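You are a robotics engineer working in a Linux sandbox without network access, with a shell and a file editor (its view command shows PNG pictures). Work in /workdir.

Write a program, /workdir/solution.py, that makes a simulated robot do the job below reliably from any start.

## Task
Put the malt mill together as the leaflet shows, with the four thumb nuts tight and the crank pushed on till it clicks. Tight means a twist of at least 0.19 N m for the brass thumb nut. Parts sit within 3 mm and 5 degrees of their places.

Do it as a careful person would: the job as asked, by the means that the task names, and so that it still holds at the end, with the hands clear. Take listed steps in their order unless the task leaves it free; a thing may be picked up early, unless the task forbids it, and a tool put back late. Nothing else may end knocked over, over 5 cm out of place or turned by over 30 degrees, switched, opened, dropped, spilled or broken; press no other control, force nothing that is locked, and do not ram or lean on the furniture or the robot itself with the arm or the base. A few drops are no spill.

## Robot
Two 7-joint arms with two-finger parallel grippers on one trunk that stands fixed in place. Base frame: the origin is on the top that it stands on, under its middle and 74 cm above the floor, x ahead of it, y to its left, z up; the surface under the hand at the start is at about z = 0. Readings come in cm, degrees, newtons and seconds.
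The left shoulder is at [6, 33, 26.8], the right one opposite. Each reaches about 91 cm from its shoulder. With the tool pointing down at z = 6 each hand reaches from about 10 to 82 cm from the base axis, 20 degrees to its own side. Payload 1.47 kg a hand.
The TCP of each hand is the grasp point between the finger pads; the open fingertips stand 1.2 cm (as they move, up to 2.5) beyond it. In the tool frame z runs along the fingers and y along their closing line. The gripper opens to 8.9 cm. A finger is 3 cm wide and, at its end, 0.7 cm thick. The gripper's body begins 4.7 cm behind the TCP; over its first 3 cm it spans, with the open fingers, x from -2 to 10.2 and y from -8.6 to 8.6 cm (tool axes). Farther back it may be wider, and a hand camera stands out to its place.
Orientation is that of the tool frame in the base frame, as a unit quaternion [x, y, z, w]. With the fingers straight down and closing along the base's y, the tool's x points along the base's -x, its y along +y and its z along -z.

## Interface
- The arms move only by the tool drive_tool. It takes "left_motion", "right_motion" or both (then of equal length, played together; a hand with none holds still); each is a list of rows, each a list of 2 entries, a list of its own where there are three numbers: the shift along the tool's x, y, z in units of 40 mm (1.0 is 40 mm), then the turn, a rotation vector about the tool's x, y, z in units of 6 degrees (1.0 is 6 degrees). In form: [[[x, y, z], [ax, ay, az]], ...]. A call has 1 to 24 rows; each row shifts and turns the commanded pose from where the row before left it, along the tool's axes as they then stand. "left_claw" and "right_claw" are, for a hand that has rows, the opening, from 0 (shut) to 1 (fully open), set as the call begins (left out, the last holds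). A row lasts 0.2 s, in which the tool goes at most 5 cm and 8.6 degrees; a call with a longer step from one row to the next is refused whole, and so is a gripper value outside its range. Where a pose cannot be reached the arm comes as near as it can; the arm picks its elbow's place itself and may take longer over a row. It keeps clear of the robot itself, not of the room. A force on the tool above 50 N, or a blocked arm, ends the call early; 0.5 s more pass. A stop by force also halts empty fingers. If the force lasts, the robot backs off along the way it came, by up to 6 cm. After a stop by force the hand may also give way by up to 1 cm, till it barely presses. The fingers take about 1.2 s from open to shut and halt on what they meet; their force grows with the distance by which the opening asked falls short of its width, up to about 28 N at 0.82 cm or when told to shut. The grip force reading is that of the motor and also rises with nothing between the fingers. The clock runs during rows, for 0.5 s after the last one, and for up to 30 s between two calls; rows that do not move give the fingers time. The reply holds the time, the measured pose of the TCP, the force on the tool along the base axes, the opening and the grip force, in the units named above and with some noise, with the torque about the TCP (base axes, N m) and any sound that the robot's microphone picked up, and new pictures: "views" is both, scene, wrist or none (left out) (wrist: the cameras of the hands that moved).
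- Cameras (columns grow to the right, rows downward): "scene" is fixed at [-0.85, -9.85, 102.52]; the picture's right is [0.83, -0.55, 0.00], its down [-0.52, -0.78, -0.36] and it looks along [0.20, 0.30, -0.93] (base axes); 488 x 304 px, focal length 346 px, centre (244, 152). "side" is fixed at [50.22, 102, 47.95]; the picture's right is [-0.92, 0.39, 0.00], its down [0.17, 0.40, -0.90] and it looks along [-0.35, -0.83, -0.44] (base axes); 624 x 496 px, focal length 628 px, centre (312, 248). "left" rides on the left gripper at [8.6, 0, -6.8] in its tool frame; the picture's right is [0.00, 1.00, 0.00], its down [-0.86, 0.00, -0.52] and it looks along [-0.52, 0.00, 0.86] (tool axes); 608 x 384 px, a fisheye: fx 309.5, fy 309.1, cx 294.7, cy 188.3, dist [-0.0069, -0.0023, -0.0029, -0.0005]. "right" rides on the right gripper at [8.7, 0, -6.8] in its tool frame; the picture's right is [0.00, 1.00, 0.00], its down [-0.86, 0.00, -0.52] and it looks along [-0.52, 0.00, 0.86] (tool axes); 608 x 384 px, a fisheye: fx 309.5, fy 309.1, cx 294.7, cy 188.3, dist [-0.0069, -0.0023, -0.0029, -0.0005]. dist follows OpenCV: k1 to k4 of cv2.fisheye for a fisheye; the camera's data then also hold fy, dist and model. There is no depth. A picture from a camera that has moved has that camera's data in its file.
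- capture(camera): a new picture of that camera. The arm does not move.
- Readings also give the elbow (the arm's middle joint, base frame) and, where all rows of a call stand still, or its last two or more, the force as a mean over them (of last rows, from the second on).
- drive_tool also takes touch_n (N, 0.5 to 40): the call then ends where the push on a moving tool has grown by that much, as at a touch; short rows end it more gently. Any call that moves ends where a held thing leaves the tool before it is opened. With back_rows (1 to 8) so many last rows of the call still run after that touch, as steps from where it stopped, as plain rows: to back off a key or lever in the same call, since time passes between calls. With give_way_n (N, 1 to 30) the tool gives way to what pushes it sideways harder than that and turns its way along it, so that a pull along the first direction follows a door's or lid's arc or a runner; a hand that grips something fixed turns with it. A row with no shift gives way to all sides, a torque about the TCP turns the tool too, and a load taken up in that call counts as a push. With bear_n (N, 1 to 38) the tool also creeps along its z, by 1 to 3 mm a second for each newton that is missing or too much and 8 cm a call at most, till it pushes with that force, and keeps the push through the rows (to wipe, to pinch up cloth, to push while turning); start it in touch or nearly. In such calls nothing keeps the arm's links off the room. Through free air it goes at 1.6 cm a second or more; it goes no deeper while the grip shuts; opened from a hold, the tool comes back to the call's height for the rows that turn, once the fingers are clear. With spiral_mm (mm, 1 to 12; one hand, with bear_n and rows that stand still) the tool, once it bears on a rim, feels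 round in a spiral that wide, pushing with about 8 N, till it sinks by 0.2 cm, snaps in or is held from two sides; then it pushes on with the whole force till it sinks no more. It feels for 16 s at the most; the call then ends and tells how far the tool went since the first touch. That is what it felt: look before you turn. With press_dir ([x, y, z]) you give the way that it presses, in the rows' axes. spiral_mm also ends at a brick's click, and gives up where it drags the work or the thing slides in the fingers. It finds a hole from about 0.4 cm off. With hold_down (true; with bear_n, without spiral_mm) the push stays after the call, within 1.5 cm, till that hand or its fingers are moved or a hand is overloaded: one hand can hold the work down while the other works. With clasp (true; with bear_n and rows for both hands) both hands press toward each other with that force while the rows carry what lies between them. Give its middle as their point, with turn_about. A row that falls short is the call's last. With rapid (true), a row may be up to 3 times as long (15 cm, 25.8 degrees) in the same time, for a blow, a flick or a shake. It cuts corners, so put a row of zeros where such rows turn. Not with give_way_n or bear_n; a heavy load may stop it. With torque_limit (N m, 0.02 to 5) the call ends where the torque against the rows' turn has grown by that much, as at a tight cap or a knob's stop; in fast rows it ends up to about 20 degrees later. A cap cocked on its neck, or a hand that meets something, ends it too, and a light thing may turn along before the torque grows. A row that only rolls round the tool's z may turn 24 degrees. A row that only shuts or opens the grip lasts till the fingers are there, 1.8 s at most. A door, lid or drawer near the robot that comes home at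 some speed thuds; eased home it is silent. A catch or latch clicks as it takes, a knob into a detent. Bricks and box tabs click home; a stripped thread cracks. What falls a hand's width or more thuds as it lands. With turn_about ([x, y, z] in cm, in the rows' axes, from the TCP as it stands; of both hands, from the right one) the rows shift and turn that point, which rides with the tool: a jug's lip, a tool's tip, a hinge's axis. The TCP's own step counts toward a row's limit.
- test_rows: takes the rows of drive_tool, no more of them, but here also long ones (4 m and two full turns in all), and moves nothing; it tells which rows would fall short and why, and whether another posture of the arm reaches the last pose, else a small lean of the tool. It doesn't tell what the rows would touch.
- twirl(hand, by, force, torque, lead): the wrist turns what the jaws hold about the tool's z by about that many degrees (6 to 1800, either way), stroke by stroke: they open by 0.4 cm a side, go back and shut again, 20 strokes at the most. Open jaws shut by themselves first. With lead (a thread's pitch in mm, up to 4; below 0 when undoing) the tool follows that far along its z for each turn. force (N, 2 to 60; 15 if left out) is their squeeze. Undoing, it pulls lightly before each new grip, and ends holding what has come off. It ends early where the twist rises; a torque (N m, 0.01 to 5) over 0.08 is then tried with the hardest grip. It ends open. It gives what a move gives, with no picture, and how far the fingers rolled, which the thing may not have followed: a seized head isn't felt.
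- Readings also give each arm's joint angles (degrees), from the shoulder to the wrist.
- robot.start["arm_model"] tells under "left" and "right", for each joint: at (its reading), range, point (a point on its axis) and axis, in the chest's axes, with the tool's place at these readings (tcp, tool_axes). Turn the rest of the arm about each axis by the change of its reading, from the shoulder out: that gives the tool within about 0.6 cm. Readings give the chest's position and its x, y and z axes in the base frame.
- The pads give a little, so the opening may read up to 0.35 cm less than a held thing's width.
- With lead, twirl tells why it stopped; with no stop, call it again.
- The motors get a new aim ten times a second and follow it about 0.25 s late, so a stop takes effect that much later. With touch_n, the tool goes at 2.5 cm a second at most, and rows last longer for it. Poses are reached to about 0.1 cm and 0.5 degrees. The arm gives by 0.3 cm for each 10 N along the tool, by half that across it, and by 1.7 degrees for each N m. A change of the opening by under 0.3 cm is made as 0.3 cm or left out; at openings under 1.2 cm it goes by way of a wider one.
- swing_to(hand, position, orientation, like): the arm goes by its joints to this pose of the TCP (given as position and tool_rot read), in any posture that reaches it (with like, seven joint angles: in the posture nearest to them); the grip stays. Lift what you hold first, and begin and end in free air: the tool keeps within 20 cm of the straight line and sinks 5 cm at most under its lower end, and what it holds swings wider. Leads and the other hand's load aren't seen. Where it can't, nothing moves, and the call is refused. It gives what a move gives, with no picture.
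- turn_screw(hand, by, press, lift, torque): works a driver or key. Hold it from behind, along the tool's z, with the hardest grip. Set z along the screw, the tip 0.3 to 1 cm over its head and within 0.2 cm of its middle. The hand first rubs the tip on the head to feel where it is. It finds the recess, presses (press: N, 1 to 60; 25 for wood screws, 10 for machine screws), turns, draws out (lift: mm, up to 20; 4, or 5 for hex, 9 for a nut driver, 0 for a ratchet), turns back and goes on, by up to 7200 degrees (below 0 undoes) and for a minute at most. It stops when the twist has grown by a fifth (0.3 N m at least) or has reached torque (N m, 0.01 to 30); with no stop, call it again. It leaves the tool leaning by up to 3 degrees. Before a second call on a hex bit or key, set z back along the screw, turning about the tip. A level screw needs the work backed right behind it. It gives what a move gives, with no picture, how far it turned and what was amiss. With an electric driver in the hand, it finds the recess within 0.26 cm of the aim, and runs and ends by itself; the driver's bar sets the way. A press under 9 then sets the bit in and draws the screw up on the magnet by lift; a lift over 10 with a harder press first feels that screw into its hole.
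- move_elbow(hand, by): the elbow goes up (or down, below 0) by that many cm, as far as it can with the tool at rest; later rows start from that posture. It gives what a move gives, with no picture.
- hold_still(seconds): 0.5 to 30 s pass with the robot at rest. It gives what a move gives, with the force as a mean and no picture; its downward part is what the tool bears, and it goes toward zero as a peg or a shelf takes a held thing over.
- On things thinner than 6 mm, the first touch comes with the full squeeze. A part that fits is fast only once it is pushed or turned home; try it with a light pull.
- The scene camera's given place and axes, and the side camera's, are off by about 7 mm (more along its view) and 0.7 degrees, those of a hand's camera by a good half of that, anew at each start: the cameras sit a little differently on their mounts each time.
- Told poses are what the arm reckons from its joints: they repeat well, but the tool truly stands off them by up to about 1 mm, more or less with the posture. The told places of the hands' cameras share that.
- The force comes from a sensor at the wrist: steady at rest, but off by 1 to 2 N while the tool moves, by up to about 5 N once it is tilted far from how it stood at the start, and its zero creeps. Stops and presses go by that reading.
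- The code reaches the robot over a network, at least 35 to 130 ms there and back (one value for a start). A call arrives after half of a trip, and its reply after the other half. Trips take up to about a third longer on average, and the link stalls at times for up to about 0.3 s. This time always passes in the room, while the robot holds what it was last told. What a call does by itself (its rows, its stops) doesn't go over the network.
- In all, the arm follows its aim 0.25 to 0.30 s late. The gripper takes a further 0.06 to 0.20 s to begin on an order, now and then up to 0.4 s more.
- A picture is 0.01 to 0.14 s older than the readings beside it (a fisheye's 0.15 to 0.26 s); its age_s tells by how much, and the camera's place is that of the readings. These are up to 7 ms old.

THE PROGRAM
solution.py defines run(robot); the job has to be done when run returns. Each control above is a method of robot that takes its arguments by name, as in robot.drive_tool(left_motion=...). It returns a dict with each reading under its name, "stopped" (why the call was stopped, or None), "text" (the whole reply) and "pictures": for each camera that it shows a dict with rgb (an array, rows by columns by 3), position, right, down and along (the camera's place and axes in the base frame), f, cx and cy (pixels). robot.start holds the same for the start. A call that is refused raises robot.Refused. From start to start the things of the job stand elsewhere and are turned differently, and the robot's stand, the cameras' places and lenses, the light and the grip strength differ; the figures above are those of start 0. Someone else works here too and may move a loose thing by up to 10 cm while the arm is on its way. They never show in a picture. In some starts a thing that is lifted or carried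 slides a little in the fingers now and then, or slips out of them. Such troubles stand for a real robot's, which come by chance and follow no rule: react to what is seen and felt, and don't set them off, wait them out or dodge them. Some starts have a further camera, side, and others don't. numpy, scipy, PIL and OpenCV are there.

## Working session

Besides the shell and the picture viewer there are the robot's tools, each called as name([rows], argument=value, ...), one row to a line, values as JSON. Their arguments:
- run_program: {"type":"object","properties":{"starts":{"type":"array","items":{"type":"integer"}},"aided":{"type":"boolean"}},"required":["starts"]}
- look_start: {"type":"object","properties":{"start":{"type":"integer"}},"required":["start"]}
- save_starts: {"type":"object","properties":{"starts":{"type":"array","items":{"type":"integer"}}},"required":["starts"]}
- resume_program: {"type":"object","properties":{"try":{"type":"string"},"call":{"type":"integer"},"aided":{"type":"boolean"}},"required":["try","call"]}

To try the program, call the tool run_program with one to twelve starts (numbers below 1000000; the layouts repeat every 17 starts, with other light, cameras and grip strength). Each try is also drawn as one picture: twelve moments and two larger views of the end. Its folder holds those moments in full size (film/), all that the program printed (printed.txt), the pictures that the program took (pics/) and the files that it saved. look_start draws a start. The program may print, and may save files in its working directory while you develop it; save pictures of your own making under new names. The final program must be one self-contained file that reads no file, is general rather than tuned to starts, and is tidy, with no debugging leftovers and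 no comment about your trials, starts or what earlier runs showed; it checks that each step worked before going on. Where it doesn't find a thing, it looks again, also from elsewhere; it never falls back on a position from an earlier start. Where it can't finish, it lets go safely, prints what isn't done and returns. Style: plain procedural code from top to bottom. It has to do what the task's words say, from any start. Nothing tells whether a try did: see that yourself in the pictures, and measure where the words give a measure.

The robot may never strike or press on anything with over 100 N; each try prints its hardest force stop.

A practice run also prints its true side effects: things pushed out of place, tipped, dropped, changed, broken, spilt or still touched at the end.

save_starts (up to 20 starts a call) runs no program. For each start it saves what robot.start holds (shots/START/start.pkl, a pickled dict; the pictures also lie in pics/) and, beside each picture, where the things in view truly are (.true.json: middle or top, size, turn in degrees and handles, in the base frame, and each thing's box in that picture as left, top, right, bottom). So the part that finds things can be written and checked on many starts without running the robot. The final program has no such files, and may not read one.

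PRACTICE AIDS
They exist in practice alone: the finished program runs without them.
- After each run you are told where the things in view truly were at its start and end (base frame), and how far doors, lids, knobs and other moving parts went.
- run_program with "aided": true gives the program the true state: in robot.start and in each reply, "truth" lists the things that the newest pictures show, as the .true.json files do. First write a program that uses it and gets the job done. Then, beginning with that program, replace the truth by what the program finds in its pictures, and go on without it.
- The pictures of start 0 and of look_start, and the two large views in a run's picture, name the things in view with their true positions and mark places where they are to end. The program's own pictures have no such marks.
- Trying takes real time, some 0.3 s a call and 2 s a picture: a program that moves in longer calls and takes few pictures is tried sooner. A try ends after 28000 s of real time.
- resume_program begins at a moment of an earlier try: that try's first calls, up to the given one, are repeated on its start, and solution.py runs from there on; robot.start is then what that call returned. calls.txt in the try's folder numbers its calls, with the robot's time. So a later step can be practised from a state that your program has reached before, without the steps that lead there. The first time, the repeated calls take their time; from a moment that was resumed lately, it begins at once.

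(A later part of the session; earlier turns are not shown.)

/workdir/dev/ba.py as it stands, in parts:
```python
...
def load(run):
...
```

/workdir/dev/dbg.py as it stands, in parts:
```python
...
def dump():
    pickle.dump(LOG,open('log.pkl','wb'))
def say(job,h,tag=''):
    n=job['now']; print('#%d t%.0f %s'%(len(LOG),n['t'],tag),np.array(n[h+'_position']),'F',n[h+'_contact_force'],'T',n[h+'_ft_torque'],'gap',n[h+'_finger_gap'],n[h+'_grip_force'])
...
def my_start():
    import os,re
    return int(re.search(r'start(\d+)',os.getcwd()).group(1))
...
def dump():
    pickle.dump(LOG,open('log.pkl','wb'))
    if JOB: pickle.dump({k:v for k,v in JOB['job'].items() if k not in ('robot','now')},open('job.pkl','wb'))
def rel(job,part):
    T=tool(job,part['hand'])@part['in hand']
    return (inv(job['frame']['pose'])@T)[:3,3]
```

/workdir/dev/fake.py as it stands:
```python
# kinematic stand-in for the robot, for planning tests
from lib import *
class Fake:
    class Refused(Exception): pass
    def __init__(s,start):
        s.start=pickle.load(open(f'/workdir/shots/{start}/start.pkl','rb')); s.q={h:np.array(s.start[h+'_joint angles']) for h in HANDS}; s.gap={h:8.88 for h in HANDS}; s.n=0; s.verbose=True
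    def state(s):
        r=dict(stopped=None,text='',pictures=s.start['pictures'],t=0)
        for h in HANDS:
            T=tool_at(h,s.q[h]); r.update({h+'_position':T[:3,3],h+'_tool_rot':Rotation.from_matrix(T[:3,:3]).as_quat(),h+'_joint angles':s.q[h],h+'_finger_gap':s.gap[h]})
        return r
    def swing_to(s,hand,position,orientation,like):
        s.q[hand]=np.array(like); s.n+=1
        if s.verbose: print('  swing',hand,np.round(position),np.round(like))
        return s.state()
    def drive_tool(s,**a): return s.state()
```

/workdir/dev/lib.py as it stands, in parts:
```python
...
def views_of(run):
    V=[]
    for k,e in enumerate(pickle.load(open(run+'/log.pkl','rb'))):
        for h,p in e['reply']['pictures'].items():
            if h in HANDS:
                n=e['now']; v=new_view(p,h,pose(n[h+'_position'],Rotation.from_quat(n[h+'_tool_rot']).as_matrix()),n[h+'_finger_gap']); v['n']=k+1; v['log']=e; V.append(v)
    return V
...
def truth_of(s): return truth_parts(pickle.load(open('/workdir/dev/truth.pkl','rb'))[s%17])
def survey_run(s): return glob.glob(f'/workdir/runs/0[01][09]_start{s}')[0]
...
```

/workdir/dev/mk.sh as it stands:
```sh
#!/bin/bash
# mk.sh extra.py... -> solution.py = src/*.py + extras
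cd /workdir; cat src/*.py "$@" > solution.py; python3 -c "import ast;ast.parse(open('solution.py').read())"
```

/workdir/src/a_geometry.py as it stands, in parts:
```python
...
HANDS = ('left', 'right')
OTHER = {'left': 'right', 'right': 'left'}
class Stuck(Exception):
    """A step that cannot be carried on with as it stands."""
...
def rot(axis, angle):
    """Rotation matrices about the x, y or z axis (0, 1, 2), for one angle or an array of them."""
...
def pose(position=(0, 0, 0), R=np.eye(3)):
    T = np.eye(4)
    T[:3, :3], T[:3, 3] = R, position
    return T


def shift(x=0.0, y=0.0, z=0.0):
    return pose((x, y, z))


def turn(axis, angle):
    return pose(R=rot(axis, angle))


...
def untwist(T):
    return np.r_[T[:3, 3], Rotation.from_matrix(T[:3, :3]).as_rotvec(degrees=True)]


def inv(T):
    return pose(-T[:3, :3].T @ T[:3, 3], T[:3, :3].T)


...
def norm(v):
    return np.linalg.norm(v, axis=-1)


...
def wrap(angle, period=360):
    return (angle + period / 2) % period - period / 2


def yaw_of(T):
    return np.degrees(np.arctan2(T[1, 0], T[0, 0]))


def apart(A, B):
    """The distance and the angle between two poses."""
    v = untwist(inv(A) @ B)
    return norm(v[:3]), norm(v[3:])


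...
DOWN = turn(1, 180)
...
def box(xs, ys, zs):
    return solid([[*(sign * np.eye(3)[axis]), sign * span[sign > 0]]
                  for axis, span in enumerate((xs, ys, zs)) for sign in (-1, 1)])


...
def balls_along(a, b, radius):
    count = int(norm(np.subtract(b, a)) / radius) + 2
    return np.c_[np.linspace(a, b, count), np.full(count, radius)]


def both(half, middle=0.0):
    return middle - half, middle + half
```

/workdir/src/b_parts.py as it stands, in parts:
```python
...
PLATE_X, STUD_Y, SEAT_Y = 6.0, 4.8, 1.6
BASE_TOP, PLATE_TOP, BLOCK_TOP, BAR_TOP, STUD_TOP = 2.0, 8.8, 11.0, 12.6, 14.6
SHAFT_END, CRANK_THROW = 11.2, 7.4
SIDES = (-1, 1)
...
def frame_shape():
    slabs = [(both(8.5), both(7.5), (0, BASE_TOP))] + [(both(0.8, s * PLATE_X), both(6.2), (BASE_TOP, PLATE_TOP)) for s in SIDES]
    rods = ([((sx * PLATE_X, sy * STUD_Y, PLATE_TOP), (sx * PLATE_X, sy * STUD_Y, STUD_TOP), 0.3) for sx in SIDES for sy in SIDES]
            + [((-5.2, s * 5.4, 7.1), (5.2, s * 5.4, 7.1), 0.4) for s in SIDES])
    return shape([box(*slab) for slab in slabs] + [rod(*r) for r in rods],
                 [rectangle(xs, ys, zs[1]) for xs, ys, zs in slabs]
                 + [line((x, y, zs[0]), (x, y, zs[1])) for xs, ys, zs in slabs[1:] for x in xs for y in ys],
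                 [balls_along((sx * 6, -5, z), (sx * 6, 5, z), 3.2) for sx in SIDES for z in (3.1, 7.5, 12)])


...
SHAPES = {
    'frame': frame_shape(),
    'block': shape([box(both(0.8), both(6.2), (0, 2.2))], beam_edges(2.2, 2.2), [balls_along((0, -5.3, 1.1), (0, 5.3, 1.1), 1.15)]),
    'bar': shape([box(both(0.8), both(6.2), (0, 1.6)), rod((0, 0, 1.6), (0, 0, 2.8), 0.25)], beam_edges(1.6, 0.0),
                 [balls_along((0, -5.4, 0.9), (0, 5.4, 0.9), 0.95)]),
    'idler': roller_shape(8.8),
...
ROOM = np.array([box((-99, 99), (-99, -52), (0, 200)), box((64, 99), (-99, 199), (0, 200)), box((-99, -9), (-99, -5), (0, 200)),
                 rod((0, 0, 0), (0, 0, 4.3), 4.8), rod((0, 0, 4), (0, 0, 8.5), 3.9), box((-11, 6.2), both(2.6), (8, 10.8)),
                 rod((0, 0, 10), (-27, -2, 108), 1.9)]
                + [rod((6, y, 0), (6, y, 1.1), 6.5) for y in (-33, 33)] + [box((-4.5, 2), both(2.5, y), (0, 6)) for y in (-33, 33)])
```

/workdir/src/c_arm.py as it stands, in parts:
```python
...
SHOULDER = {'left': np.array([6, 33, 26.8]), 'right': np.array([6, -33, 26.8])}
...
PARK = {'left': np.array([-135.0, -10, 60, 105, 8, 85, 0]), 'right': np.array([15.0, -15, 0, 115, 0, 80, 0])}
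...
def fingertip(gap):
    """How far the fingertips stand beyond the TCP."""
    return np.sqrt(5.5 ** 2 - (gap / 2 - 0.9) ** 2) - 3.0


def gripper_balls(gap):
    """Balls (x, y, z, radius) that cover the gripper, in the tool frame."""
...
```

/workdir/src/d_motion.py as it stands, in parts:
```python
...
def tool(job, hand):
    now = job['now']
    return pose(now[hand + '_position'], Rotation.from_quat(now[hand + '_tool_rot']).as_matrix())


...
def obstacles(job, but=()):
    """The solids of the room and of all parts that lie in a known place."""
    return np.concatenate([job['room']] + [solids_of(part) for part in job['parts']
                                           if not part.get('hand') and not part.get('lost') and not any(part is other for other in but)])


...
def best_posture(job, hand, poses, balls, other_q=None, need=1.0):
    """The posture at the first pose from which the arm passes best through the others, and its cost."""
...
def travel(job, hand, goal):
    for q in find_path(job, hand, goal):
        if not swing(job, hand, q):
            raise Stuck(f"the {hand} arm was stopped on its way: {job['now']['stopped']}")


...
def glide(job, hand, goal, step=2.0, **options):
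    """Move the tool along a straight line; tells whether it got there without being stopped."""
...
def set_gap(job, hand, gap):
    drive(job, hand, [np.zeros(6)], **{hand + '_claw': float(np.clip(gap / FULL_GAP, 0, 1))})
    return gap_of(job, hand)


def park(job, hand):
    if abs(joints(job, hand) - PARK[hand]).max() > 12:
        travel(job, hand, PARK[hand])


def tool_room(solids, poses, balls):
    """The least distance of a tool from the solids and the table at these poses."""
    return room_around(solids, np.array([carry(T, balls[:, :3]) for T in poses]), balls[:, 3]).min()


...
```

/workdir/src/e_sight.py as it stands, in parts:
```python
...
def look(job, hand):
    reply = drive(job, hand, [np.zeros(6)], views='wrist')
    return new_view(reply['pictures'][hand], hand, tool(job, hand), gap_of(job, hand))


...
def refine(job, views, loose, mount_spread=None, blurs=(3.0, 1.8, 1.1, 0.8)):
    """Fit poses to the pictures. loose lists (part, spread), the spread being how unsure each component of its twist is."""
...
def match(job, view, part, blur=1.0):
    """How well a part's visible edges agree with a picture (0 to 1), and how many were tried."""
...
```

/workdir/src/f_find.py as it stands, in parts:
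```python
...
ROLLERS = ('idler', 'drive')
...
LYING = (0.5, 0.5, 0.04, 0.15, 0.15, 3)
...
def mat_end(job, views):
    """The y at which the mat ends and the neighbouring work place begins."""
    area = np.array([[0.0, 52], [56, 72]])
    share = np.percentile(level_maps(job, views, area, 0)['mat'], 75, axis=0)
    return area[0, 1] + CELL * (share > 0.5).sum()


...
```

```bash
cd /workdir; cat > src/g_handle.py <<'EOF'
# ---------------------------------------------------------------- taking and carrying

WIDTH = {'frame': 1.6, 'block': 1.6, 'bar': 1.6, 'idler': 3.0, 'drive': 3.0, 'nut': 2.6, 'hopper': 0.2, 'crank': 2.4}
OPENING, HOVER = 1.1, 7.0
HELD = (0.3, 0.04, 0.2, 0.4, 3, 0.4)
HALF_TURNS = [turn(2, 0), turn(2, 180)]
ALL_TURNS = [turn(2, yaw) for yaw in range(0, 360, 30)]


def grip(kind, point, yaw, pitch=0):
    """The tool pose, in a part's frame, that has the middle of the fingertips at this point."""
    return shift(*point) @ turn(2, yaw) @ DOWN @ turn(1, pitch) @ shift(z=-fingertip(WIDTH[kind]))


def lookalikes(kind):
    """The turns after which a lying part looks the same, each with a penalty."""
    if kind in ROLLERS:
        return [(S @ turn(0, lean), abs(lean) / 2) for S in HALF_TURNS[:1 + (kind == 'idler')] for lean in (0, -14, 14)]
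    return [(S, 0) for S in {'nut': ALL_TURNS, 'crank': HALF_TURNS[:1], 'frame': HALF_TURNS[:1]}.get(kind, HALF_TURNS)]


def grips_to_fit(kind):
    """The (grip, penalty) choices with which a part can be put into the mill."""
    points, yaws = {'frame': ([(PLATE_X * side, 0, PLATE_TOP - 3.6) for side in SIDES], (90, 270)),
                    'block': ([(0, 0, 0.5)], [90]), 'bar': ([(0, 0, 0.65)], [90]), 'nut': ([(0, 0, 0.45)], [0]),
                    'idler': ([(0, 0, -0.9)], [0]), 'drive': ([(0, 0, -0.7)], (0, 180)),
                    'hopper': ([(0, 6.3, 8.55)], (0, 180)), 'crank': ([(5, CRANK_THROW, -0.7)], (0, 180))}[kind]
    return [(grip(kind, point, yaw), 0) for point in points for yaw in yaws]


def grips_to_move(kind):
    """Further grips, slanted or off the middle, for a part that lies in a tight place."""
    slants = [(pitch, 0.4 + 1.5 * abs(np.sin(np.radians(pitch)))) for pitch in (0, -15, 15, -30, 30, -45, 45)]
    if kind == 'nut':
        return [(grip(kind, (0, 0, min(z, 1.0)), 0, pitch), abs(pitch) / 4) for pitch, z in slants[:5]]
    if kind in ('block', 'bar'):
        return [(grip(kind, (0, y, z), 90, pitch), abs(pitch) / 4 + 2 * abs(y))
                for pitch, z in slants[:7 if kind == 'block' else 5] for y in (0, -2.5, 2.5, -4.5, 4.5)]
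    return grips_to_fit(kind)


def plan_move(job, part, grips, ways, limit=60, direct=False):
    """The best hand, grip and way to take a part and bring it to a place, or None.

    A way lists the part's poses from free air to its place. The arm swings to its beginning, or glides there if direct."""
    kind, solids = part['kind'], obstacles(job, [part])
    fingers, best, arrivals = gripper_balls(WIDTH[kind] + OPENING), {'cost': limit}, {}
    choices = [(penalty + extra, k, hold, part['pose'] @ S) for k, (hold, penalty) in enumerate(grips) for S, extra in lookalikes(kind)]
    for penalty, k, hold, lying in sorted(choices, key=lambda choice: choice[0]):
        approach = [lying @ hold @ shift(z=-back) for back in np.linspace(HOVER, 0, 5)]
        room = tool_room(solids, approach, fingers)
        penalty += 10 * max(1 - room, 0)
        for hand in HANDS if room > 0.2 and penalty < best['cost'] else ():
            parked = PARK[OTHER[hand]]
            posture, cost = best_posture(job, hand, [approach[0], approach[-1]], fingers, parked)
            for n, way in enumerate(ways(lying) if penalty + cost < best['cost'] else ()):
                poses = [T @ hold for T in way]
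                if direct:
                    posture, cost = best_posture(job, hand, [approach[0], approach[-1]] + poses, fingers, parked)
                    goal, effort = None, 0 if tool_room(solids, poses, fingers) > 0.2 else np.inf
                else:
                    key = (hand, np.round(poses[-1], 2).tobytes())
                    if key not in arrivals:
                        free = tool_room(solids, poses[:1], fingers) > 0.5
                        arrivals[key] = best_posture(job, hand, poses, fingers, parked) if free else (None, np.inf)
                    goal, effort = arrivals[key]
                if penalty + cost + effort < best['cost']:
                    best = {'cost': penalty + cost + effort, 'hand': hand, 'grip': hold, 'lying': lying, 'from': posture, 'way': way, 'to': goal}
    return best if 'hand' in best else None


def take(job, part, plan):
    """Look at a part from above, grip it and make sure that it is between the fingers."""
    hand, kind = plan['hand'], part['kind']
    park(job, OTHER[hand])
    set_gap(job, hand, WIDTH[kind] + OPENING)
    travel(job, hand, plan['from'])
    views, part['pose'] = [], plan['lying']
    for back in (HOVER, 2.5):
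        glide(job, hand, part['pose'] @ plan['grip'] @ shift(z=-back))
        views.append(look(job, hand))
        before = part['pose']
        refine(job, views, [(part, LYING)])
        print('  take', kind, hand, untwist(inv(before) @ part['pose']), '%.2f %d' % match(job, views[-1], part))
    if not glide(job, hand, part['pose'] @ plan['grip'], step=0.5, touch_n=6):
        raise Stuck(f'the fingers met something at the {kind}')
    gap = set_gap(job, hand, 0)
    if abs(gap - WIDTH[kind]) > 0.4:
        raise Stuck(f'the {kind} is not between the fingers')
    part.update({'hand': hand, 'in hand': inv(plan['grip'])})


def let_go(job, hand, part, seat=None):
    part.update(pose=tool(job, hand) @ part['in hand'], hand=None)
    if seat is not None:
        part.update(on=job['frame'], seat=seat)
    set_gap(job, hand, WIDTH[part['kind']] + OPENING)


def line_up(job, hand, part, seat):
    """Bring a held part to a pose in the mill's frame, by pictures that show both."""
    views = []
    for _ in range(2):
        views.append(look(job, hand))
        a, b = job['frame']['pose'], part['in hand']
        refine(job, views[-1:], [(job['frame'], LYING), (part, HELD)])
        print('  line', untwist(inv(a) @ job['frame']['pose']), untwist(part['in hand'] @ inv(b)), '%.2f %d' % match(job, views[-1], job['frame']), '%.2f %d' % match(job, views[-1], part))
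        glide(job, hand, job['frame']['pose'] @ seat @ inv(part['in hand']), step=0.5)


# ---------------------------------------------------------------- making room

TALL = ('frame', 'hopper', 'leaflet')
FIXTURES = ('cradle', 'leaflet')


def footprint(kind):
    """Points on the outline of a part, seen from above."""
    edges = SHAPES[kind]['edges']
    corners = np.concatenate([edges[:, :2] + edges[:, 6:] * d for d in ((1, 0), (0, 1))])
    corners = corners[ConvexHull(corners).vertices]
    return np.concatenate([np.linspace(a, b, int(norm(b - a)) + 2) for a, b in zip(corners, np.roll(corners, 1, 0))]) @ np.eye(2, 3)


def spacing(kind, poses, other_kind, other_pose):
    """The gap, seen from above, between a part at each of the poses and another part."""
    sides = ConvexHull(footprint(other_kind)[:, :2]).equations
    relative = inv(other_pose) @ poses
    points = np.concatenate([footprint(kind) * share for share in (1, 0.7, 0.4, 0.1)])
    seen = np.einsum('nij,pj->npi', relative[:, :2, :3], points) + relative[:, None, :2, 3]
    return (seen @ sides[:, :2].T + sides[:, 2]).max(-1).min(-1)


def places(xs, ys, yaws, z=0.0):
    return np.array([shift(x, y, z) @ turn(2, yaw) for x in xs for y in ys for yaw in yaws])


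def lying_parts(job, but):
    return [part for part in job['parts'] if part is not but and not (part.get('hand') or part.get('on') or part.get('lost'))]


def free_places(job, part):
    """Poses on the mat, nearest first, where a part is easy to take and out of the way of everything else."""
    kind, here = part['kind'], part['pose']
    poses = places(np.arange(16, 47, 1.5), np.arange(-34, job['mat end'] - 3, 1.5), yaw_of(here) + np.array([0, -45, 45, 90]), SHAPES[kind]['rest'])
    centres = poses[:, :2, 3]
    good = norm(centres - SHOULDER['left'][:2]) > 23
    good &= norm(centres - SHOULDER['right'][:2]) > 27
    good &= (poses[:, 1, :3] @ footprint(kind).T).max(1) + centres[:, 1] < job['mat end'] + (2 if kind == 'hopper' else -3)
    others = [(other['kind'], other['pose']) for other in lying_parts(job, part)] + [('frame', job['work place'])]
    others += [('hopper', job['work place'] @ shift(15, -SEAT_Y))] * (kind == 'hopper')
    for other_kind, T in others:
        good[good] = spacing(kind, poses[good], other_kind, T) > (6 if kind in TALL or other_kind in TALL else 3.5)
    effort = norm(centres - here[:2, 3]) + 0.03 * abs(wrap(np.degrees(np.arctan2(poses[:, 1, 0], poses[:, 0, 0])) - yaw_of(here)))
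    chosen = []
    for T in poses[good][np.argsort(effort[good])]:
        if len(chosen) < 6 and all(sum(apart(T, U)) > 6 for U in chosen):
            chosen.append(T)
    return chosen


def low_way(job, part, lying, goal):
    """The lowest level way on which a part can be carried to a place, turning on its second half."""
    solids, balls = obstacles(job, [part]), SHAPES[part['kind']]['balls']
    change = untwist(goal @ inv(part['pose']))[5]
    for rise in (1.2, 3, 5):
        way = [pose(lying[:3, 3] + (goal - part['pose'])[:3, 3] * min(2 * share, 1) + (0, 0, rise), rot(2, change * max(1.5 * share - 0.5, 0)) @ lying[:3, :3])
               for share in np.linspace(0, 1, 13)]
        if tool_room(solids, way, balls) > 0.6:
            return [way + [shift(z=-rise) @ way[-1]]]
    return []


def plan_relocation(job, part, goals, limit=60):
    """A plan to set a part down at one of the goals, carried low if it can be."""
    grips = grips_to_move(part['kind'])
    for goal in goals:
        plan = plan_move(job, part, grips, lambda lying: low_way(job, part, lying, goal), limit, direct=True)
        if not plan and part['kind'] != 'frame':
            plan = plan_move(job, part, grips, lambda lying: [[shift(z=z) @ goal @ inv(part['pose']) @ lying for z in (6, 0)]], limit)
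        if plan:
            return plan
    return None


def relocate(job, part, plan):
    hand = plan['hand']
    take(job, part, plan)
    if plan['to'] is not None:
        glide(job, hand, shift(z=6) @ tool(job, hand))
        travel(job, hand, plan['to'])
    for T in plan['way'][:-1]:
        glide(job, hand, T @ plan['grip'])
    glide(job, hand, plan['way'][-1] @ plan['grip'], step=0.3)
    say(job, hand, 'set down')
    let_go(job, hand, part)
    glide(job, hand, tool(job, hand) @ shift(z=-HOVER))
    view = look(job, hand)
    part['pose'] = before = plan['way'][-1]
    refine(job, [view], [(part, LYING)])
    print('  moved', part['kind'], hand, untwist(inv(before) @ part['pose']), '%.2f %d' % match(job, view, part))


def choose_work_place(job):
    """Where the mill is easy to build: in reach of both arms, crank side free, with the fewest parts in the way."""
    frame = job['frame']
    poses = np.concatenate([places(np.arange(25, 34), np.arange(9, 23), range(-66, -33, 8)), [frame['pose']]])
    yaws = np.degrees(np.arctan2(poses[:, 1, 0], poses[:, 0, 0]))
    off = np.c_[poses[:, :2, 3] - (28.5, 15), (yaws + 52) / 3]
    cost = norm(off) + np.where(abs(off).max(1) < 7, 0, 999)
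    cost[-1] -= 10
    for part in lying_parts(job, frame):
        gap = spacing('frame', poses, part['kind'], part['pose'])
        if part['kind'] in FIXTURES + ROLLERS:
            cost += 30 * np.maximum((7 if part['kind'] == 'leaflet' else 3) - gap, 0)
        else:
            cost += 15 * (gap < 1.2) + 2 * np.clip(3.5 - gap, 0, 2.3)
    return poses[cost.argmin()]
EOF
python3 - <<'EOF'
s=open('/workdir/src/b_parts.py').read()
s=s.replace('''[balls_along((sx * 6, -5, z), (sx * 6, 5, z), 3.2) for sx in SIDES for z in (3.1, 7.5, 12)])''','''[balls_along((-7.6, y, 1), (7.6, y, 1), 1.05) for y in (-6.6, -2.2, 2.2, 6.6)]
                 + [balls_along((s * 7.6, -6.6, 1), (s * 7.6, 6.6, 1), 1.05) for s in SIDES]
                 + [balls_along((s * PLATE_X, -5, z), (s * PLATE_X, 5, z), 1.6) for s in SIDES for z in (5, 8, 13)])''')
open('/workdir/src/b_parts.py','w').write(s)
EOF
cd dev; cat > p5.py <<'EOF'
from fake import *
exec(open('/workdir/dev/dbg.py').read())
call=_call
MATEND={}
def layout_job(s):
    R=Fake(s); parts=truth_of(s); F=[p for p in parts if p['kind']=='frame'][0]
    sj=s or 17
    me=mat_end(pickle.load(open(f'/workdir/dev/job_s{sj}.pkl','rb')),views_of(survey_run(sj)))
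    return dict(parts=parts,frame=F,robot=R,now=R.state(),room=np.concatenate([ROOM,[box((-99,99),(me+3,199),(0,10.5))]]),**{'mat end':me})
if __name__=='__main__':
  for s in map(int,sys.argv[1:]):
    job=layout_job(s); t=time.time(); F=job['frame']
    W=job['work place']=choose_work_place(job)
    out=['me%.0f'%job['mat end'],W[:2,3],round(yaw_of(W))]
    for p in lying_parts(job,F):
        if spacing('frame',W[None],p['kind'],p['pose'])[0]<1.2:
            pl=plan_relocation(job,p,free_places(job,p)); out.append((p['kind'],pl and (pl['hand'],round(pl['cost']),pl['to'] is None,pl['way'][-1][:2,3])))
            if pl: p['pose']=pl['way'][-1]
    pl=plan_relocation(job,F,[W],99); out.append(('frame',pl and (pl['hand'],round(pl['cost']),pl['way'][0][2,3])))
    print(s,*out,'%.0fs'%(time.time()-t),flush=True)
EOF
export OMP_NUM_THREADS=1; (python3 p5.py 0 1 2 3 4 5 6 7 8 > /tmp/o1 2>&1 &  python3 p5.py 9 10 11 12 13 14 15 16 > /tmp/o2 2>&1; wait); cat /tmp/o1 /tmp/o2
```

```text
0 me62 [28. 15.] -50 ('frame', ('right', 8, np.float64(1.2))) 1s
1 me62 [27. 20.] -58 ('frame', ('left', 7, np.float64(1.2))) 1s
2 me67 [25. 21.] -58 ('nut', ('left', 12, True, array([34.,  2.]))) ('frame', ('right', 9, np.float64(1.2))) 5s
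3 me62 [25. 21.] -50 ('frame', ('right', 10, np.float64(5.0))) 2s
4 me62 [28. 15.] -50 ('frame', ('right', 6, np.float64(1.2))) 1s
5 me62 [28. 16.] -50 ('block', ('right', 31, False, array([ 38.5, -11.5]))) ('frame', ('right', 7, np.float64(1.2))) 3s
6 me67 [25. 21.] -58 ('block', ('left', 19, True, array([34., -1.]))) ('frame', ('right', 8, np.float64(3.0))) 4s
7 me67 [31. 21.] -34 ('block', ('right', 13, True, array([ 44.5, -13. ]))) ('nut', ('left', 12, True, array([41.5,  8. ]))) ('frame', ('right', 13, np.float64(5.0))) 8s
8 me67 [27. 21.] -34 ('nut', ('right', 7, True, array([28. , -8.5]))) ('frame', ('right', 12, np.float64(5.0))) 4s
9 me57 [29. 17.] -58 ('frame', ('left', 2, np.float64(1.2))) 1s
10 me57 [27. 13.] -58 ('frame', ('left', 2, np.float64(1.2))) 1s
11 me62 [25. 19.] -58 ('bar', ('right', 7, True, array([ 38.5, -16. ]))) ('nut', ('right', 11, True, array([32.5,  5. ]))) ('frame', ('right', 11, np.float64(1.2))) 5s
12 me62 [29. 16.] -50 ('frame', ('right', 9, np.float64(1.2))) 1s
13 me62 [32. 15.] -42 ('frame', ('right', 9, np.float64(1.2))) 1s
14 me67 [30. 20.] -66 ('frame', ('right', 8, np.float64(1.2))) 1s
15 me56 [25. 20.] -66 ('frame', ('right', 6, np.float64(1.2))) 1s
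16 me62 [26. 21.] -66 ('frame', ('left', 6, np.float64(3.0))) 1s
```

```bash
cd /workdir; cat >> src/g_handle.py <<'EOF'


def clear_away(job, part, depth=2):
    """Move a part to a free place or, if it cannot be taken, first one of its neighbours."""
    plan = plan_relocation(job, part, free_places(job, part))
    if plan:
        return relocate(job, part, plan)
    movable = [other for other in lying_parts(job, part) if other['kind'] not in FIXTURES + ROLLERS + ('frame',)]
    gaps = [spacing(part['kind'], part['pose'][None], other['kind'], other['pose'])[0] - 3.5 * (other['kind'] in TALL) for other in movable]
    if not depth or min(gaps, default=9) > 3:
        raise Stuck(f"the {part['kind']} cannot be taken where it lies")
    clear_away(job, movable[np.argmin(gaps)], depth - 1)


def plan_fitting(job, kind, ways):
    """A part of this kind and a plan to bring it along one of the ways; what hinders that is moved first."""
    for _ in range(4):
        loose = [part for part in lying_parts(job, None) if part['kind'] == kind]
        plans = [(part, plan_move(job, part, grips_to_fit(kind), lambda lying: ways, 80)) for part in loose]
        if any(plan for _, plan in plans):
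            return min([choice for choice in plans if choice[1]], key=lambda choice: choice[1]['cost'])
        clear_away(job, loose[0])
    raise Stuck(f'no {kind} can be brought to the mill')


def set_up_frame(job):
    frame = job['frame']
    job['work place'] = goal = choose_work_place(job)
    for _ in range(6):
        in_the_way = [part for part in lying_parts(job, frame) if spacing('frame', goal[None], part['kind'], part['pose'])[0] < 1.2]
        if apart(frame['pose'], goal)[0] < 1.5 and apart(frame['pose'], goal)[1] < 8:
            return
        if in_the_way:
            clear_away(job, in_the_way[0])
        else:
            plan = plan_relocation(job, frame, [goal], 99)
            if not plan:
                raise Stuck('the frame cannot be moved')
            relocate(job, frame, plan)
EOF
cat >> dev/dbg.py <<'EOF'
MATEND=[62,62,67,62,62,62,67,67,67,57,57,62,62,62,67,56.5,62]
_saved_job=saved_job
def saved_job(robot,s):
    job=_saved_job(robot,s); job['mat end']=MATEND[s%17]; job['room']=np.concatenate([ROOM,[box((-99,99),(job['mat end']+3,199),(0,10.5))]])
    return job
EOF
cat > dev/x4.py <<'EOF'
AXIS_Z=10.9
def mount(job,kind,seats,rise,force=8,short=0):
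    F=job['frame']
    part,plan=plan_fitting(job,kind,[[F['pose']@shift(z=z)@S for z in (rise+3,0)] for S in seats])
    h=plan['hand']; seat=inv(F['pose'])@plan['way'][-1]; print(kind,h,'cost %.0f'%plan['cost'])
    take(job,part,plan)
    glide(job,h,shift(z=6)@tool(job,h)); hold(job,h,'lifted '+kind)
    travel(job,h,plan['to'])
    glide(job,h,F['pose']@shift(z=rise)@seat@inv(part['in hand']))
    line_up(job,h,part,shift(z=rise)@seat)
    glide(job,h,F['pose']@shift(z=short-0.3)@seat@inv(part['in hand']),step=0.3,touch_n=force)
    hold(job,h,'down %s'%rel(job,part))
    return h,part,seat
def away(job,h,part,seat,opening=None):
    let_go(job,h,part,seat); hold(job,h,'open'); glide(job,h,tool(job,h)@shift(z=-9)); v=look(job,h); print('  after %.2f %d'%match(job,v,part))
def run(robot):
    job=saved_job(robot,my_start())
    try:
        set_up_frame(job)
        for x in (-6,6):
            away(job,*mount(job,'block',[shift(x,0,PLATE_TOP)@turn(2,a) for a in (0,180)],6.6))
        away(job,*mount(job,'idler',[shift(0,SEAT_Y,AXIS_Z)@turn(2,a) for a in (0,180)],5))
        away(job,*mount(job,'drive',[shift(0,-SEAT_Y,AXIS_Z)@turn(0,50)],5))
    except Stuck as e: print('STUCK',e)
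    finally: dump()
EOF
dev/mk.sh dev/dbg.py dev/x4.py
```

```text
(no output)
```

run_program(starts=[4,9,10,12])

```text
start 4: the program ran to its end; ended at 63 s after 43 calls; force stops 0; side effects: mill block1 is still touched; picture: runs/011_start4/film.png
truly, at the start (base frame, cm): mill frame middle [28.5, 20.1, 7.3], turned -93.0 degrees; bronze bearing block middle [6.5, 19.6, 1.1], turned -142.0 degrees; black bearing bar middle [37.0, 36.0, 1.4], turned -46.0 degrees; bronze bearing block middle [20.9, 38.3, 1.1], turned 25.0 degrees; black bearing bar middle [42.5, 10.0, 1.4], turned -31.0 degrees; long drive roller middle [18.2, -10.6, 2.2], turned -170.0 degrees; short idler roller middle [24.9, -8.2, 2.2], turned -170.0 degrees; grain hopper middle [34.4, 55.3, 5.0], turned 155.0 degrees; brass thumb nut middle [15.0, 25.2, 0.9], turned 175.0 degrees; brass thumb nut middle [44.2, 26.5, 0.9], turned -106.0 degrees; brass thumb nut middle [51.8, -3.8, 0.9], turned 4.0 degrees; brass thumb nut middle [12.6, 5.1, 0.9], turned -86.0 degrees; red handled crank middle [35.2, -9.4, 1.2], turned -2.0 degrees; red banded airlock middle [42.2, 68.5, 5.5], turned 90.0 degrees; white airlock bell middle [34.7, 68.5, 2.1], turned 90.0 degrees; blue banded airlock middle [42.2, 75.5, 5.5], turned 90.0 degrees
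truly, at the end (base frame, cm): mill frame middle [27.9, 14.8, 7.3], turned -49.0 degrees; bronze bearing block middle [6.5, 19.6, 1.1], turned -142.0 degrees; black bearing bar middle [37.0, 36.0, 1.4], turned -46.0 degrees; bronze bearing block middle [20.8, 38.3, 13.1], turned 25.0 degrees; black bearing bar middle [42.5, 10.0, 1.4], turned -31.0 degrees; long drive roller middle [18.2, -10.6, 2.2], turned -170.0 degrees; short idler roller middle [24.9, -8.2, 2.2], turned -170.0 degrees; grain hopper middle [34.4, 55.3, 5.0], turned 155.0 degrees; brass thumb nut middle [15.0, 25.2, 0.9], turned 175.0 degrees; brass thumb nut middle [44.2, 26.5, 0.9], turned -106.0 degrees; brass thumb nut middle [51.8, -3.8, 0.9], turned 4.0 degrees; brass thumb nut middle [12.6, 5.1, 0.9], turned -86.0 degrees; red handled crank middle [35.2, -9.4, 1.2], turned -2.0 degrees; yellow bung middle [20.7, 68.5, 1.6], turned 90.0 degrees; blue dust cap middle [28.0, 68.5, 0.6], turned 90.0 degrees; white airlock bell middle [34.7, 68.5, 2.1], turned 90.0 degrees
  take frame right [-0.08  0.1   0.02  0.01  0.04  0.09] 0.85 397
  take frame right [-0.02  0.01  0.01 -0.07  0.05 -0.07] 0.75 328
#24 t34 set down [31.81 10.38  7.74] F [0.1, -1.7, -9.3] T [-0.26, -0.36, 0.07] gap 1.59 27.9
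  moved frame right [ 0.05 -0.16 -0.02 -0.15 -0.06  0.65] 0.85 397
block left cost 74
  take block left [ 0.04 -0.03 -0.03 -0.06  0.17 -0.02] 0.86 207
  take block left [-0.01  0.02 -0.02 -0.03  0.12 -0.02] 0.90 156
#41 t62 lifted block [20.77 38.25  8.96] F [0.0, 0.2, -3.4] T [-0.04, 0.0, 0.0] gap 1.59 28.2
STUCK the left arm cannot swing there: it found no way there; nothing moved

start 9: the program ran to its end; ended at 95 s after 70 calls; force stops 0; side effects: mill block1 is still touched; picture: runs/011_start9/film.png
truly, at the start (base frame, cm): mill frame middle [30.4, 18.0, 7.3], turned -96.0 degrees; bronze bearing block middle [11.9, 12.1, 1.1], turned -58.0 degrees; black bearing bar middle [36.8, 35.3, 1.4], turned -67.0 degrees; bronze bearing block middle [21.7, 36.5, 1.1], turned -87.0 degrees; black bearing bar middle [37.2, 47.6, 1.4], turned 178.0 degrees; long drive roller middle [21.4, -10.8, 2.2], turned 179.0 degrees; short idler roller middle [28.4, -9.8, 2.2], turned 179.0 degrees; grain hopper middle [22.2, 51.3, 5.0], turned 17.0 degrees; brass thumb nut middle [13.1, -16.0, 0.9], turned -108.0 degrees; brass thumb nut middle [36.4, -1.5, 0.9], turned -164.0 degrees; brass thumb nut middle [36.3, -14.4, 0.9], turned -81.0 degrees; brass thumb nut middle [43.6, 13.2, 0.9], turned -78.0 degrees; red handled crank middle [48.1, -8.8, 1.2], turned -13.0 degrees; mill leaflet middle [58.8, 23.9, 13.3], turned -88.0 degrees; roller cradle middle [24.9, -9.7, 1.1], turned -91.0 degrees
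truly, at the end (base frame, cm): mill frame middle [29.0, 17.0, 7.3], turned -58.0 degrees; bronze bearing block middle [25.8, 22.1, 9.9], turned 123.0 degrees; black bearing bar middle [36.8, 35.3, 1.4], turned -67.0 degrees; bronze bearing block middle [21.7, 36.5, 7.0], turned -87.0 degrees; black bearing bar middle [37.2, 47.6, 1.4], turned 178.0 degrees; long drive roller middle [21.4, -10.8, 2.2], turned 179.0 degrees; short idler roller middle [28.4, -9.8, 2.2], turned 179.0 degrees; grain hopper middle [22.2, 51.3, 5.0], turned 17.0 degrees; brass thumb nut middle [13.1, -16.0, 0.9], turned -108.0 degrees; brass thumb nut middle [36.4, -1.5, 0.9], turned -164.0 degrees; brass thumb nut middle [36.3, -14.4, 0.9], turned -81.0 degrees; brass thumb nut middle [43.6, 13.2, 0.9], turned -78.0 degrees; red handled crank middle [48.1, -8.8, 1.2], turned -13.0 degrees; yellow bung middle [20.7, 63.5, 1.6], turned 90.0 degrees; blue dust cap middle [28.0, 63.5, 0.6], turned 90.0 degrees; white airlock bell middle [34.7, 63.5, 2.1], turned 90.0 degrees
  take frame left [ 0.   -0.15  0.03 -0.08 -0.13 -0.12] 0.80 397
  take frame left [-0.02  0.07 -0.01  0.07 -0.03  0.1 ] 0.77 362
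#24 t28 set down [32.21 11.87  7.76] F [-0.5, -0.9, -10.5] T [-0.42, -0.34, 0.08] gap 1.59 28.1
  moved frame left [-0.01 -0.02  0.01 -0.08 -0.21  0.1 ] 0.82 396
block right cost 19
  take block right [-0.05  0.1  -0.04 -0.02  0.   -0.07] 0.87 157
  take block right [-0.    0.02  0.01  0.03  0.   -0.04] 0.84 155
#42 t53 lifted block [12.02 12.08  9.06] F [-0.4, -0.1, -3.1] T [0.01, -0.06, 0.0] gap 1.59 27.7
  line [0.07 0.18 0.02 0.22 0.09 0.04] [-0.08  0.04  0.1   0.16 -0.93  0.2 ] 0.73 315 0.67 106
  line [-0.02 -0.04 -0.01  0.14  0.08 -0.02] [-0.01  0.    0.01  0.1  -0.07 -0.05] 0.80 314 0.66 106
#52 t71 down [-5.99 -0.07  8.77] [25.96 22.13 11.89] F [0.6, -0.2, 2.8] T [-0.17, 0.28, 0.03] gap 1.59 28.1
#54 t74 open [25.86 22.08 11.86] F [-0.4, -0.1, 0.2] T [0.01, -0.05, -0.01] gap 2.66 0.1
  after 0.57 152
block left cost 65
  take block left [-0.07 -0.03  0.01  0.02  0.    0.02] 0.91 157
  take block left [-0.   -0.   -0.01  0.11 -0.01  0.04] 0.80 156
#69 t95 lifted block [21.69 36.47  8.96] F [0.2, 0.2, -3.4] T [-0.03, 0.03, 0.0] gap 1.59 28.0
STUCK the left arm cannot swing there: it found no way there; nothing moved

start 10: the program ran to its end; ended at 86 s after 61 calls; force stops 0; side effects: none; picture: runs/011_start10/film.png
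truly, at the start (base frame, cm): mill frame middle [29.7, 16.8, 7.3], turned -94.0 degrees; bronze bearing block middle [13.5, 10.7, 1.1], turned 17.0 degrees; black bearing bar middle [39.1, 30.7, 1.4], turned -78.0 degrees; bronze bearing block middle [5.1, 20.8, 1.1], turned 79.0 degrees; black bearing bar middle [37.9, 36.1, 1.4], turned -85.0 degrees; long drive roller middle [13.6, -13.7, 2.2], turned -179.0 degrees; short idler roller middle [20.6, -12.4, 2.2], turned -179.0 degrees; grain hopper middle [37.3, 46.9, 5.0], turned -11.0 degrees; brass thumb nut middle [18.1, 1.0, 0.9], turned -102.0 degrees; brass thumb nut middle [45.9, 15.5, 0.9], turned -93.0 degrees; brass thumb nut middle [39.9, -2.6, 0.9], turned 123.0 degrees; brass thumb nut middle [40.9, 14.1, 0.9], turned -176.0 degrees; red handled crank middle [30.7, -12.9, 1.2], turned 12.0 degrees; mill leaflet middle [60.1, 14.6, 13.3], turned -89.0 degrees; roller cradle middle [17.0, -12.5, 1.1], turned -89.0 degrees
truly, at the end (base frame, cm): mill frame middle [27.0, 14.0, 7.3], turned -58.0 degrees; bronze bearing block middle [23.7, 19.0, 9.9], turned -57.0 degrees; black bearing bar middle [39.1, 30.7, 1.4], turned -78.0 degrees; bronze bearing block middle [5.1, 20.8, 1.1], turned 79.0 degrees; black bearing bar middle [37.9, 36.1, 1.4], turned -85.0 degrees; long drive roller middle [13.6, -13.7, 2.2], turned -179.0 degrees; short idler roller middle [20.6, -12.4, 2.2], turned -179.0 degrees; grain hopper middle [37.3, 46.9, 5.0], turned -11.0 degrees; brass thumb nut middle [18.1, 1.0, 0.9], turned -102.0 degrees; brass thumb nut middle [45.9, 15.5, 0.9], turned -93.0 degrees; brass thumb nut middle [39.9, -2.6, 0.9], turned 123.0 degrees; brass thumb nut middle [40.9, 14.1, 0.9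], turned -176.0 degrees; red handled crank middle [30.7, -12.9, 1.2], turned 12.0 degrees; roller cradle middle [17.0, -12.5, 1.1], turned -89.0 degrees
  take frame left [-0.05  0.    0.04 -0.1  -0.05  0.09] 0.79 398
  take frame left [0.   0.04 0.   0.   0.01 0.01] 0.77 348
#24 t28 set down [30.2   8.93  7.8 ] F [0.1, -0.2, -9.8] T [-0.38, -0.07, 0.03] gap 1.6 28.0
  moved frame left [-0.03  0.01  0.01 -0.1  -0.12 -0.06] 0.82 398
block right cost 15
  take block right [-0.1   0.09  0.03 -0.01  0.2  -0.07] 0.86 207
  take block right [-0.02  0.    0.03 -0.05  0.41 -0.02] 0.83 206
#42 t53 lifted block [13.51 10.65  9.02] F [0.1, 0.1, -3.5] T [-0.02, 0.01, 0.0] gap 1.6 27.8
  line [ 0.08 -0.02 -0.01  0.28  0.01 -0.01] [ 0.    0.05  0.02  0.1  -0.33  0.4 ] 0.76 280 0.79 97
  line [ 0.   -0.04 -0.    0.12  0.02  0.09] [-0.   -0.    0.    0.02 -0.08  0.03] 0.77 279 0.78 97
   #50 STOP stopped in row 24 (right hand): the force on the tool changed by as much as was asked; the commanded pose now lies on the row's line, as far along as the tool got
#51 t69 down [-5.99 -0.1   8.79] [23.68 18.98 11.82] F [-0.1, 0.2, -2.8] T [0.02, -0.04, 0.0] gap 1.6 28.1
#53 t72 open [23.61 18.89 11.85] F [-0.3, 0.2, -0.1] T [-0.03, -0.04, 0.0] gap 2.68 0.2
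  after 0.67 201
block left cost 78
STUCK the left arm cannot swing there: it found no way there; nothing moved

start 12: the program ran to its end; ended at 99 s after 66 calls; force stops 0; side effects: mill block1 is still touched; picture: runs/011_start12/film.png
truly, at the start (base frame, cm): mill frame middle [26.8, 17.9, 7.3], turned 180.0 degrees; bronze bearing block middle [11.7, 17.4, 1.1], turned -17.0 degrees; black bearing bar middle [22.9, 35.0, 1.4], turned 83.0 degrees; bronze bearing block middle [14.6, 49.1, 1.1], turned -4.0 degrees; black bearing bar middle [46.4, 44.5, 1.4], turned 179.0 degrees; long drive roller middle [17.9, -7.2, 2.2], turned 178.0 degrees; short idler roller middle [24.9, -6.3, 2.2], turned 178.0 degrees; grain hopper middle [33.7, 48.9, 5.0], turned 63.0 degrees; brass thumb nut middle [34.1, 32.8, 0.9], turned -119.0 degrees; brass thumb nut middle [7.1, 3.6, 0.9], turned 80.0 degrees; brass thumb nut middle [31.2, -17.0, 0.9], turned 23.0 degrees; brass thumb nut middle [46.9, -3.8, 0.9], turned -16.0 degrees; red handled crank middle [37.1, -1.2, 1.2], turned 29.0 degrees; red banded airlock middle [42.2, 68.5, 5.5], turned 90.0 degrees; mill leaflet middle [59.4, 22.5, 13.3], turned -87.0 degrees; white airlock bell middle [34.7, 68.5, 2.1], turned 90.0 degrees
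truly, at the end (base frame, cm): mill frame middle [29.0, 15.9, 7.3], turned -49.0 degrees; bronze bearing block middle [25.0, 20.4, 9.9], turned -49.0 degrees; black bearing bar middle [22.9, 35.0, 1.4], turned 83.0 degrees; bronze bearing block middle [14.6, 49.0, 7.1], turned -5.0 degrees; black bearing bar middle [46.4, 44.5, 1.4], turned 179.0 degrees; long drive roller middle [17.9, -7.2, 2.2], turned 178.0 degrees; short idler roller middle [24.9, -6.3, 2.2], turned 178.0 degrees; grain hopper middle [33.7, 48.9, 5.0], turned 63.0 degrees; brass thumb nut middle [34.1, 32.8, 0.9], turned -119.0 degrees; brass thumb nut middle [7.1, 3.6, 0.9], turned 80.0 degrees; brass thumb nut middle [31.2, -17.0, 0.9], turned 23.0 degrees; brass thumb nut middle [46.9, -3.8, 0.9], turned -16.0 degrees; red handled crank middle [37.1, -1.2, 1.2], turned 29.0 degrees; yellow bung middle [20.7, 68.5, 1.6], turned 90.0 degrees; blue dust cap middle [28.0, 68.5, 0.6], turned 90.0 degrees; red bung middle [20.7, 75.5, 1.6], turned 90.0 degrees
  take frame right [-0.04 -0.02 -0.01 -0.23 -0.15  0.07] 0.80 396
  take frame right [ 0.    0.02  0.01 -0.06  0.01  0.04] 0.75 360
#24 t36 set down [32.88 11.38  7.8 ] F [1.2, -0.1, -9.9] T [-0.4, -0.26, -0.07] gap 1.6 27.6
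  moved frame right [ 0.03 -0.07 -0.01 -0.19 -0.12  0.81] 0.86 396
block right cost 22
  take block right [ 0.03  0.07 -0.01 -0.02  0.   -0.05] 0.91 159
  take block right [0.   0.   0.03 0.02 0.   0.01] 0.86 155
#40 t57 lifted block [11.68 17.36  8.99] F [0.1, -0.3, -3.2] T [0.04, 0.02, 0.0] gap 1.6 27.8
  line [ 0.04  0.06 -0.02  0.04  0.01 -0.15] [-0.05  0.02  0.27  0.07 -0.13 -0.08] 0.85 315 0.77 121
  line [-0.01 -0.05 -0.01 -0.05  0.01 -0.  ] [-0.    0.    0.    0.03 -0.   -0.03] 0.85 315 0.79 121
#49 t73 down [-6.06  0.07  8.82] [25.07 20.48 12.05] F [0.7, 0.3, 4.7] T [-0.21, 0.2, 0.03] gap 1.6 27.8
#51 t76 open [25.04 20.4  12.05] F [0.1, 0.0, 0.3] T [0.0, 0.01, 0.0] gap 2.68 0.0
  after 0.66 153
block left cost 55
  take block left [-0.08  0.01 -0.   -0.02 -0.02  0.04] 0.91 160
  take block left [ 0.01  0.01  0.02 -0.   -0.02 -0.02] 0.92 157
#66 t99 lifted block [14.57 49.11  9.01] F [0.5, 0.2, -3.5] T [-0.03, 0.07, 0.01] gap 1.6 27.9
STUCK no free way for the left arm
```

```bash
cd /workdir
cat > dev/q1.py <<'EOF'
from lib import *
for s in (4,9,10,12):
    L=pickle.load(open(f'/workdir/runs/011_start{s}/log.pkl','rb'))
    print(s, 'real %.0f'%sum(e['real'] for e in L))
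    for e in L[-12:]:
        if e['control']=='swing_to': print('  ',e['args']['hand'],np.round(e['args']['like']),np.round(e['now'][e['args']['hand']+'_joint angles']),np.round(e['args']['position']))
    print('  now',np.round(L[-1]['now']['left_joint angles']),np.round(L[-1]['now']['right_joint angles']))
EOF
cd dev; python3 q1.py; tail -3 ../runs/011_start4/calls.txt ../runs/011_start9/calls.txt ../runs/011_start10/calls.txt | cut -c1-400
```

```text
4 real 83
   left [-39. -27.   6. 132.  77.  10. -15.] [-37. -27.   5. 132.  76.   9. -15.] [48. 63. 49.]
   left [ 50. -46. -42. 158. 147. -64. -31.] [ 49. -46. -41. 158. 148. -63. -32.] [21. 38. 16.]
   left [ 53. -38. -50. 164. 142. -50. -29.] [ 51. -37. -49. 164. 143. -49. -30.] [21. 38. 10.]
   left [ 50. -45. -42. 159. 147. -61. -31.] [ 50. -45. -42. 159. 147. -61. -31.] [21. 38. 15.]
  now [ 50. -45. -42. 159. 147. -61. -31.] [ 13. -15.   2. 115.   0.  80.  -0.]
9 real 136
   left [-35. -27.   6. 131.  77.  10. -67.] [-33. -27.   4. 131.  76.  10. -66.] [50. 60. 49.]
   left [  58.  -46.  -43.  157.  147.  -64. -135.] [  59.  -46.  -43.  158.  146.  -64. -135.] [22. 37. 16.]
   left [  61.  -38.  -51.  163.  141.  -51. -133.] [  62.  -39.  -51.  163.  140.  -51. -132.] [22. 37. 10.]
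  now [  63.  -38.  -54.  164.  139.  -49. -131.] [ 15. -15.   0. 115.   0.  80.  -0.]
10 real 118
   right [ 15. -15.   0. 115.   0.  80.   0.] [ 15. -15.   0. 115.   0.  80.  -0.] [ 45. -23.  33.]
   left [-117.    7.  -15.  122.  -37.   19.   14.] [-116.    7.  -17.  122.  -37.   19.   14.] [-35.  77.  23.]
   left [-106.   23.  -86.  138.  -81.  -46.   27.] [-105.   20.  -85.  139.  -81.  -43.   26.] [-42.  45.  19.]
   left [ -98.    6. -113.  166.  -78.  -46.  -10.] [ -98.    6. -113.  166.  -78.  -46.  -10.] [-30.  36.  14.]
  now [ -98.    6. -113.  166.  -78.  -46.  -10.] [ 15. -15.   0. 115.   0.  80.  -0.]
12 real 145
   left [-57. -27.   3. 130.  75.  10. -50.] [-55. -27.   2. 130.  73.   9. -49.] [34. 77. 50.]
   left [  15.  -45.  -49.  154.  144.  -64. -101.] [  15.  -45.  -49.  154.  143.  -65. -101.] [14. 49. 16.]
   left [ 18. -38. -58. 160. 138. -51. -99.] [ 19. -38. -59. 160. 137. -52. -98.] [14. 49. 10.]
  now [ 20. -37. -61. 160. 136. -50. -97.] [ 14. -15.   1. 115.   0.  80.  -0.]tail: option used in invalid context -- 3
```

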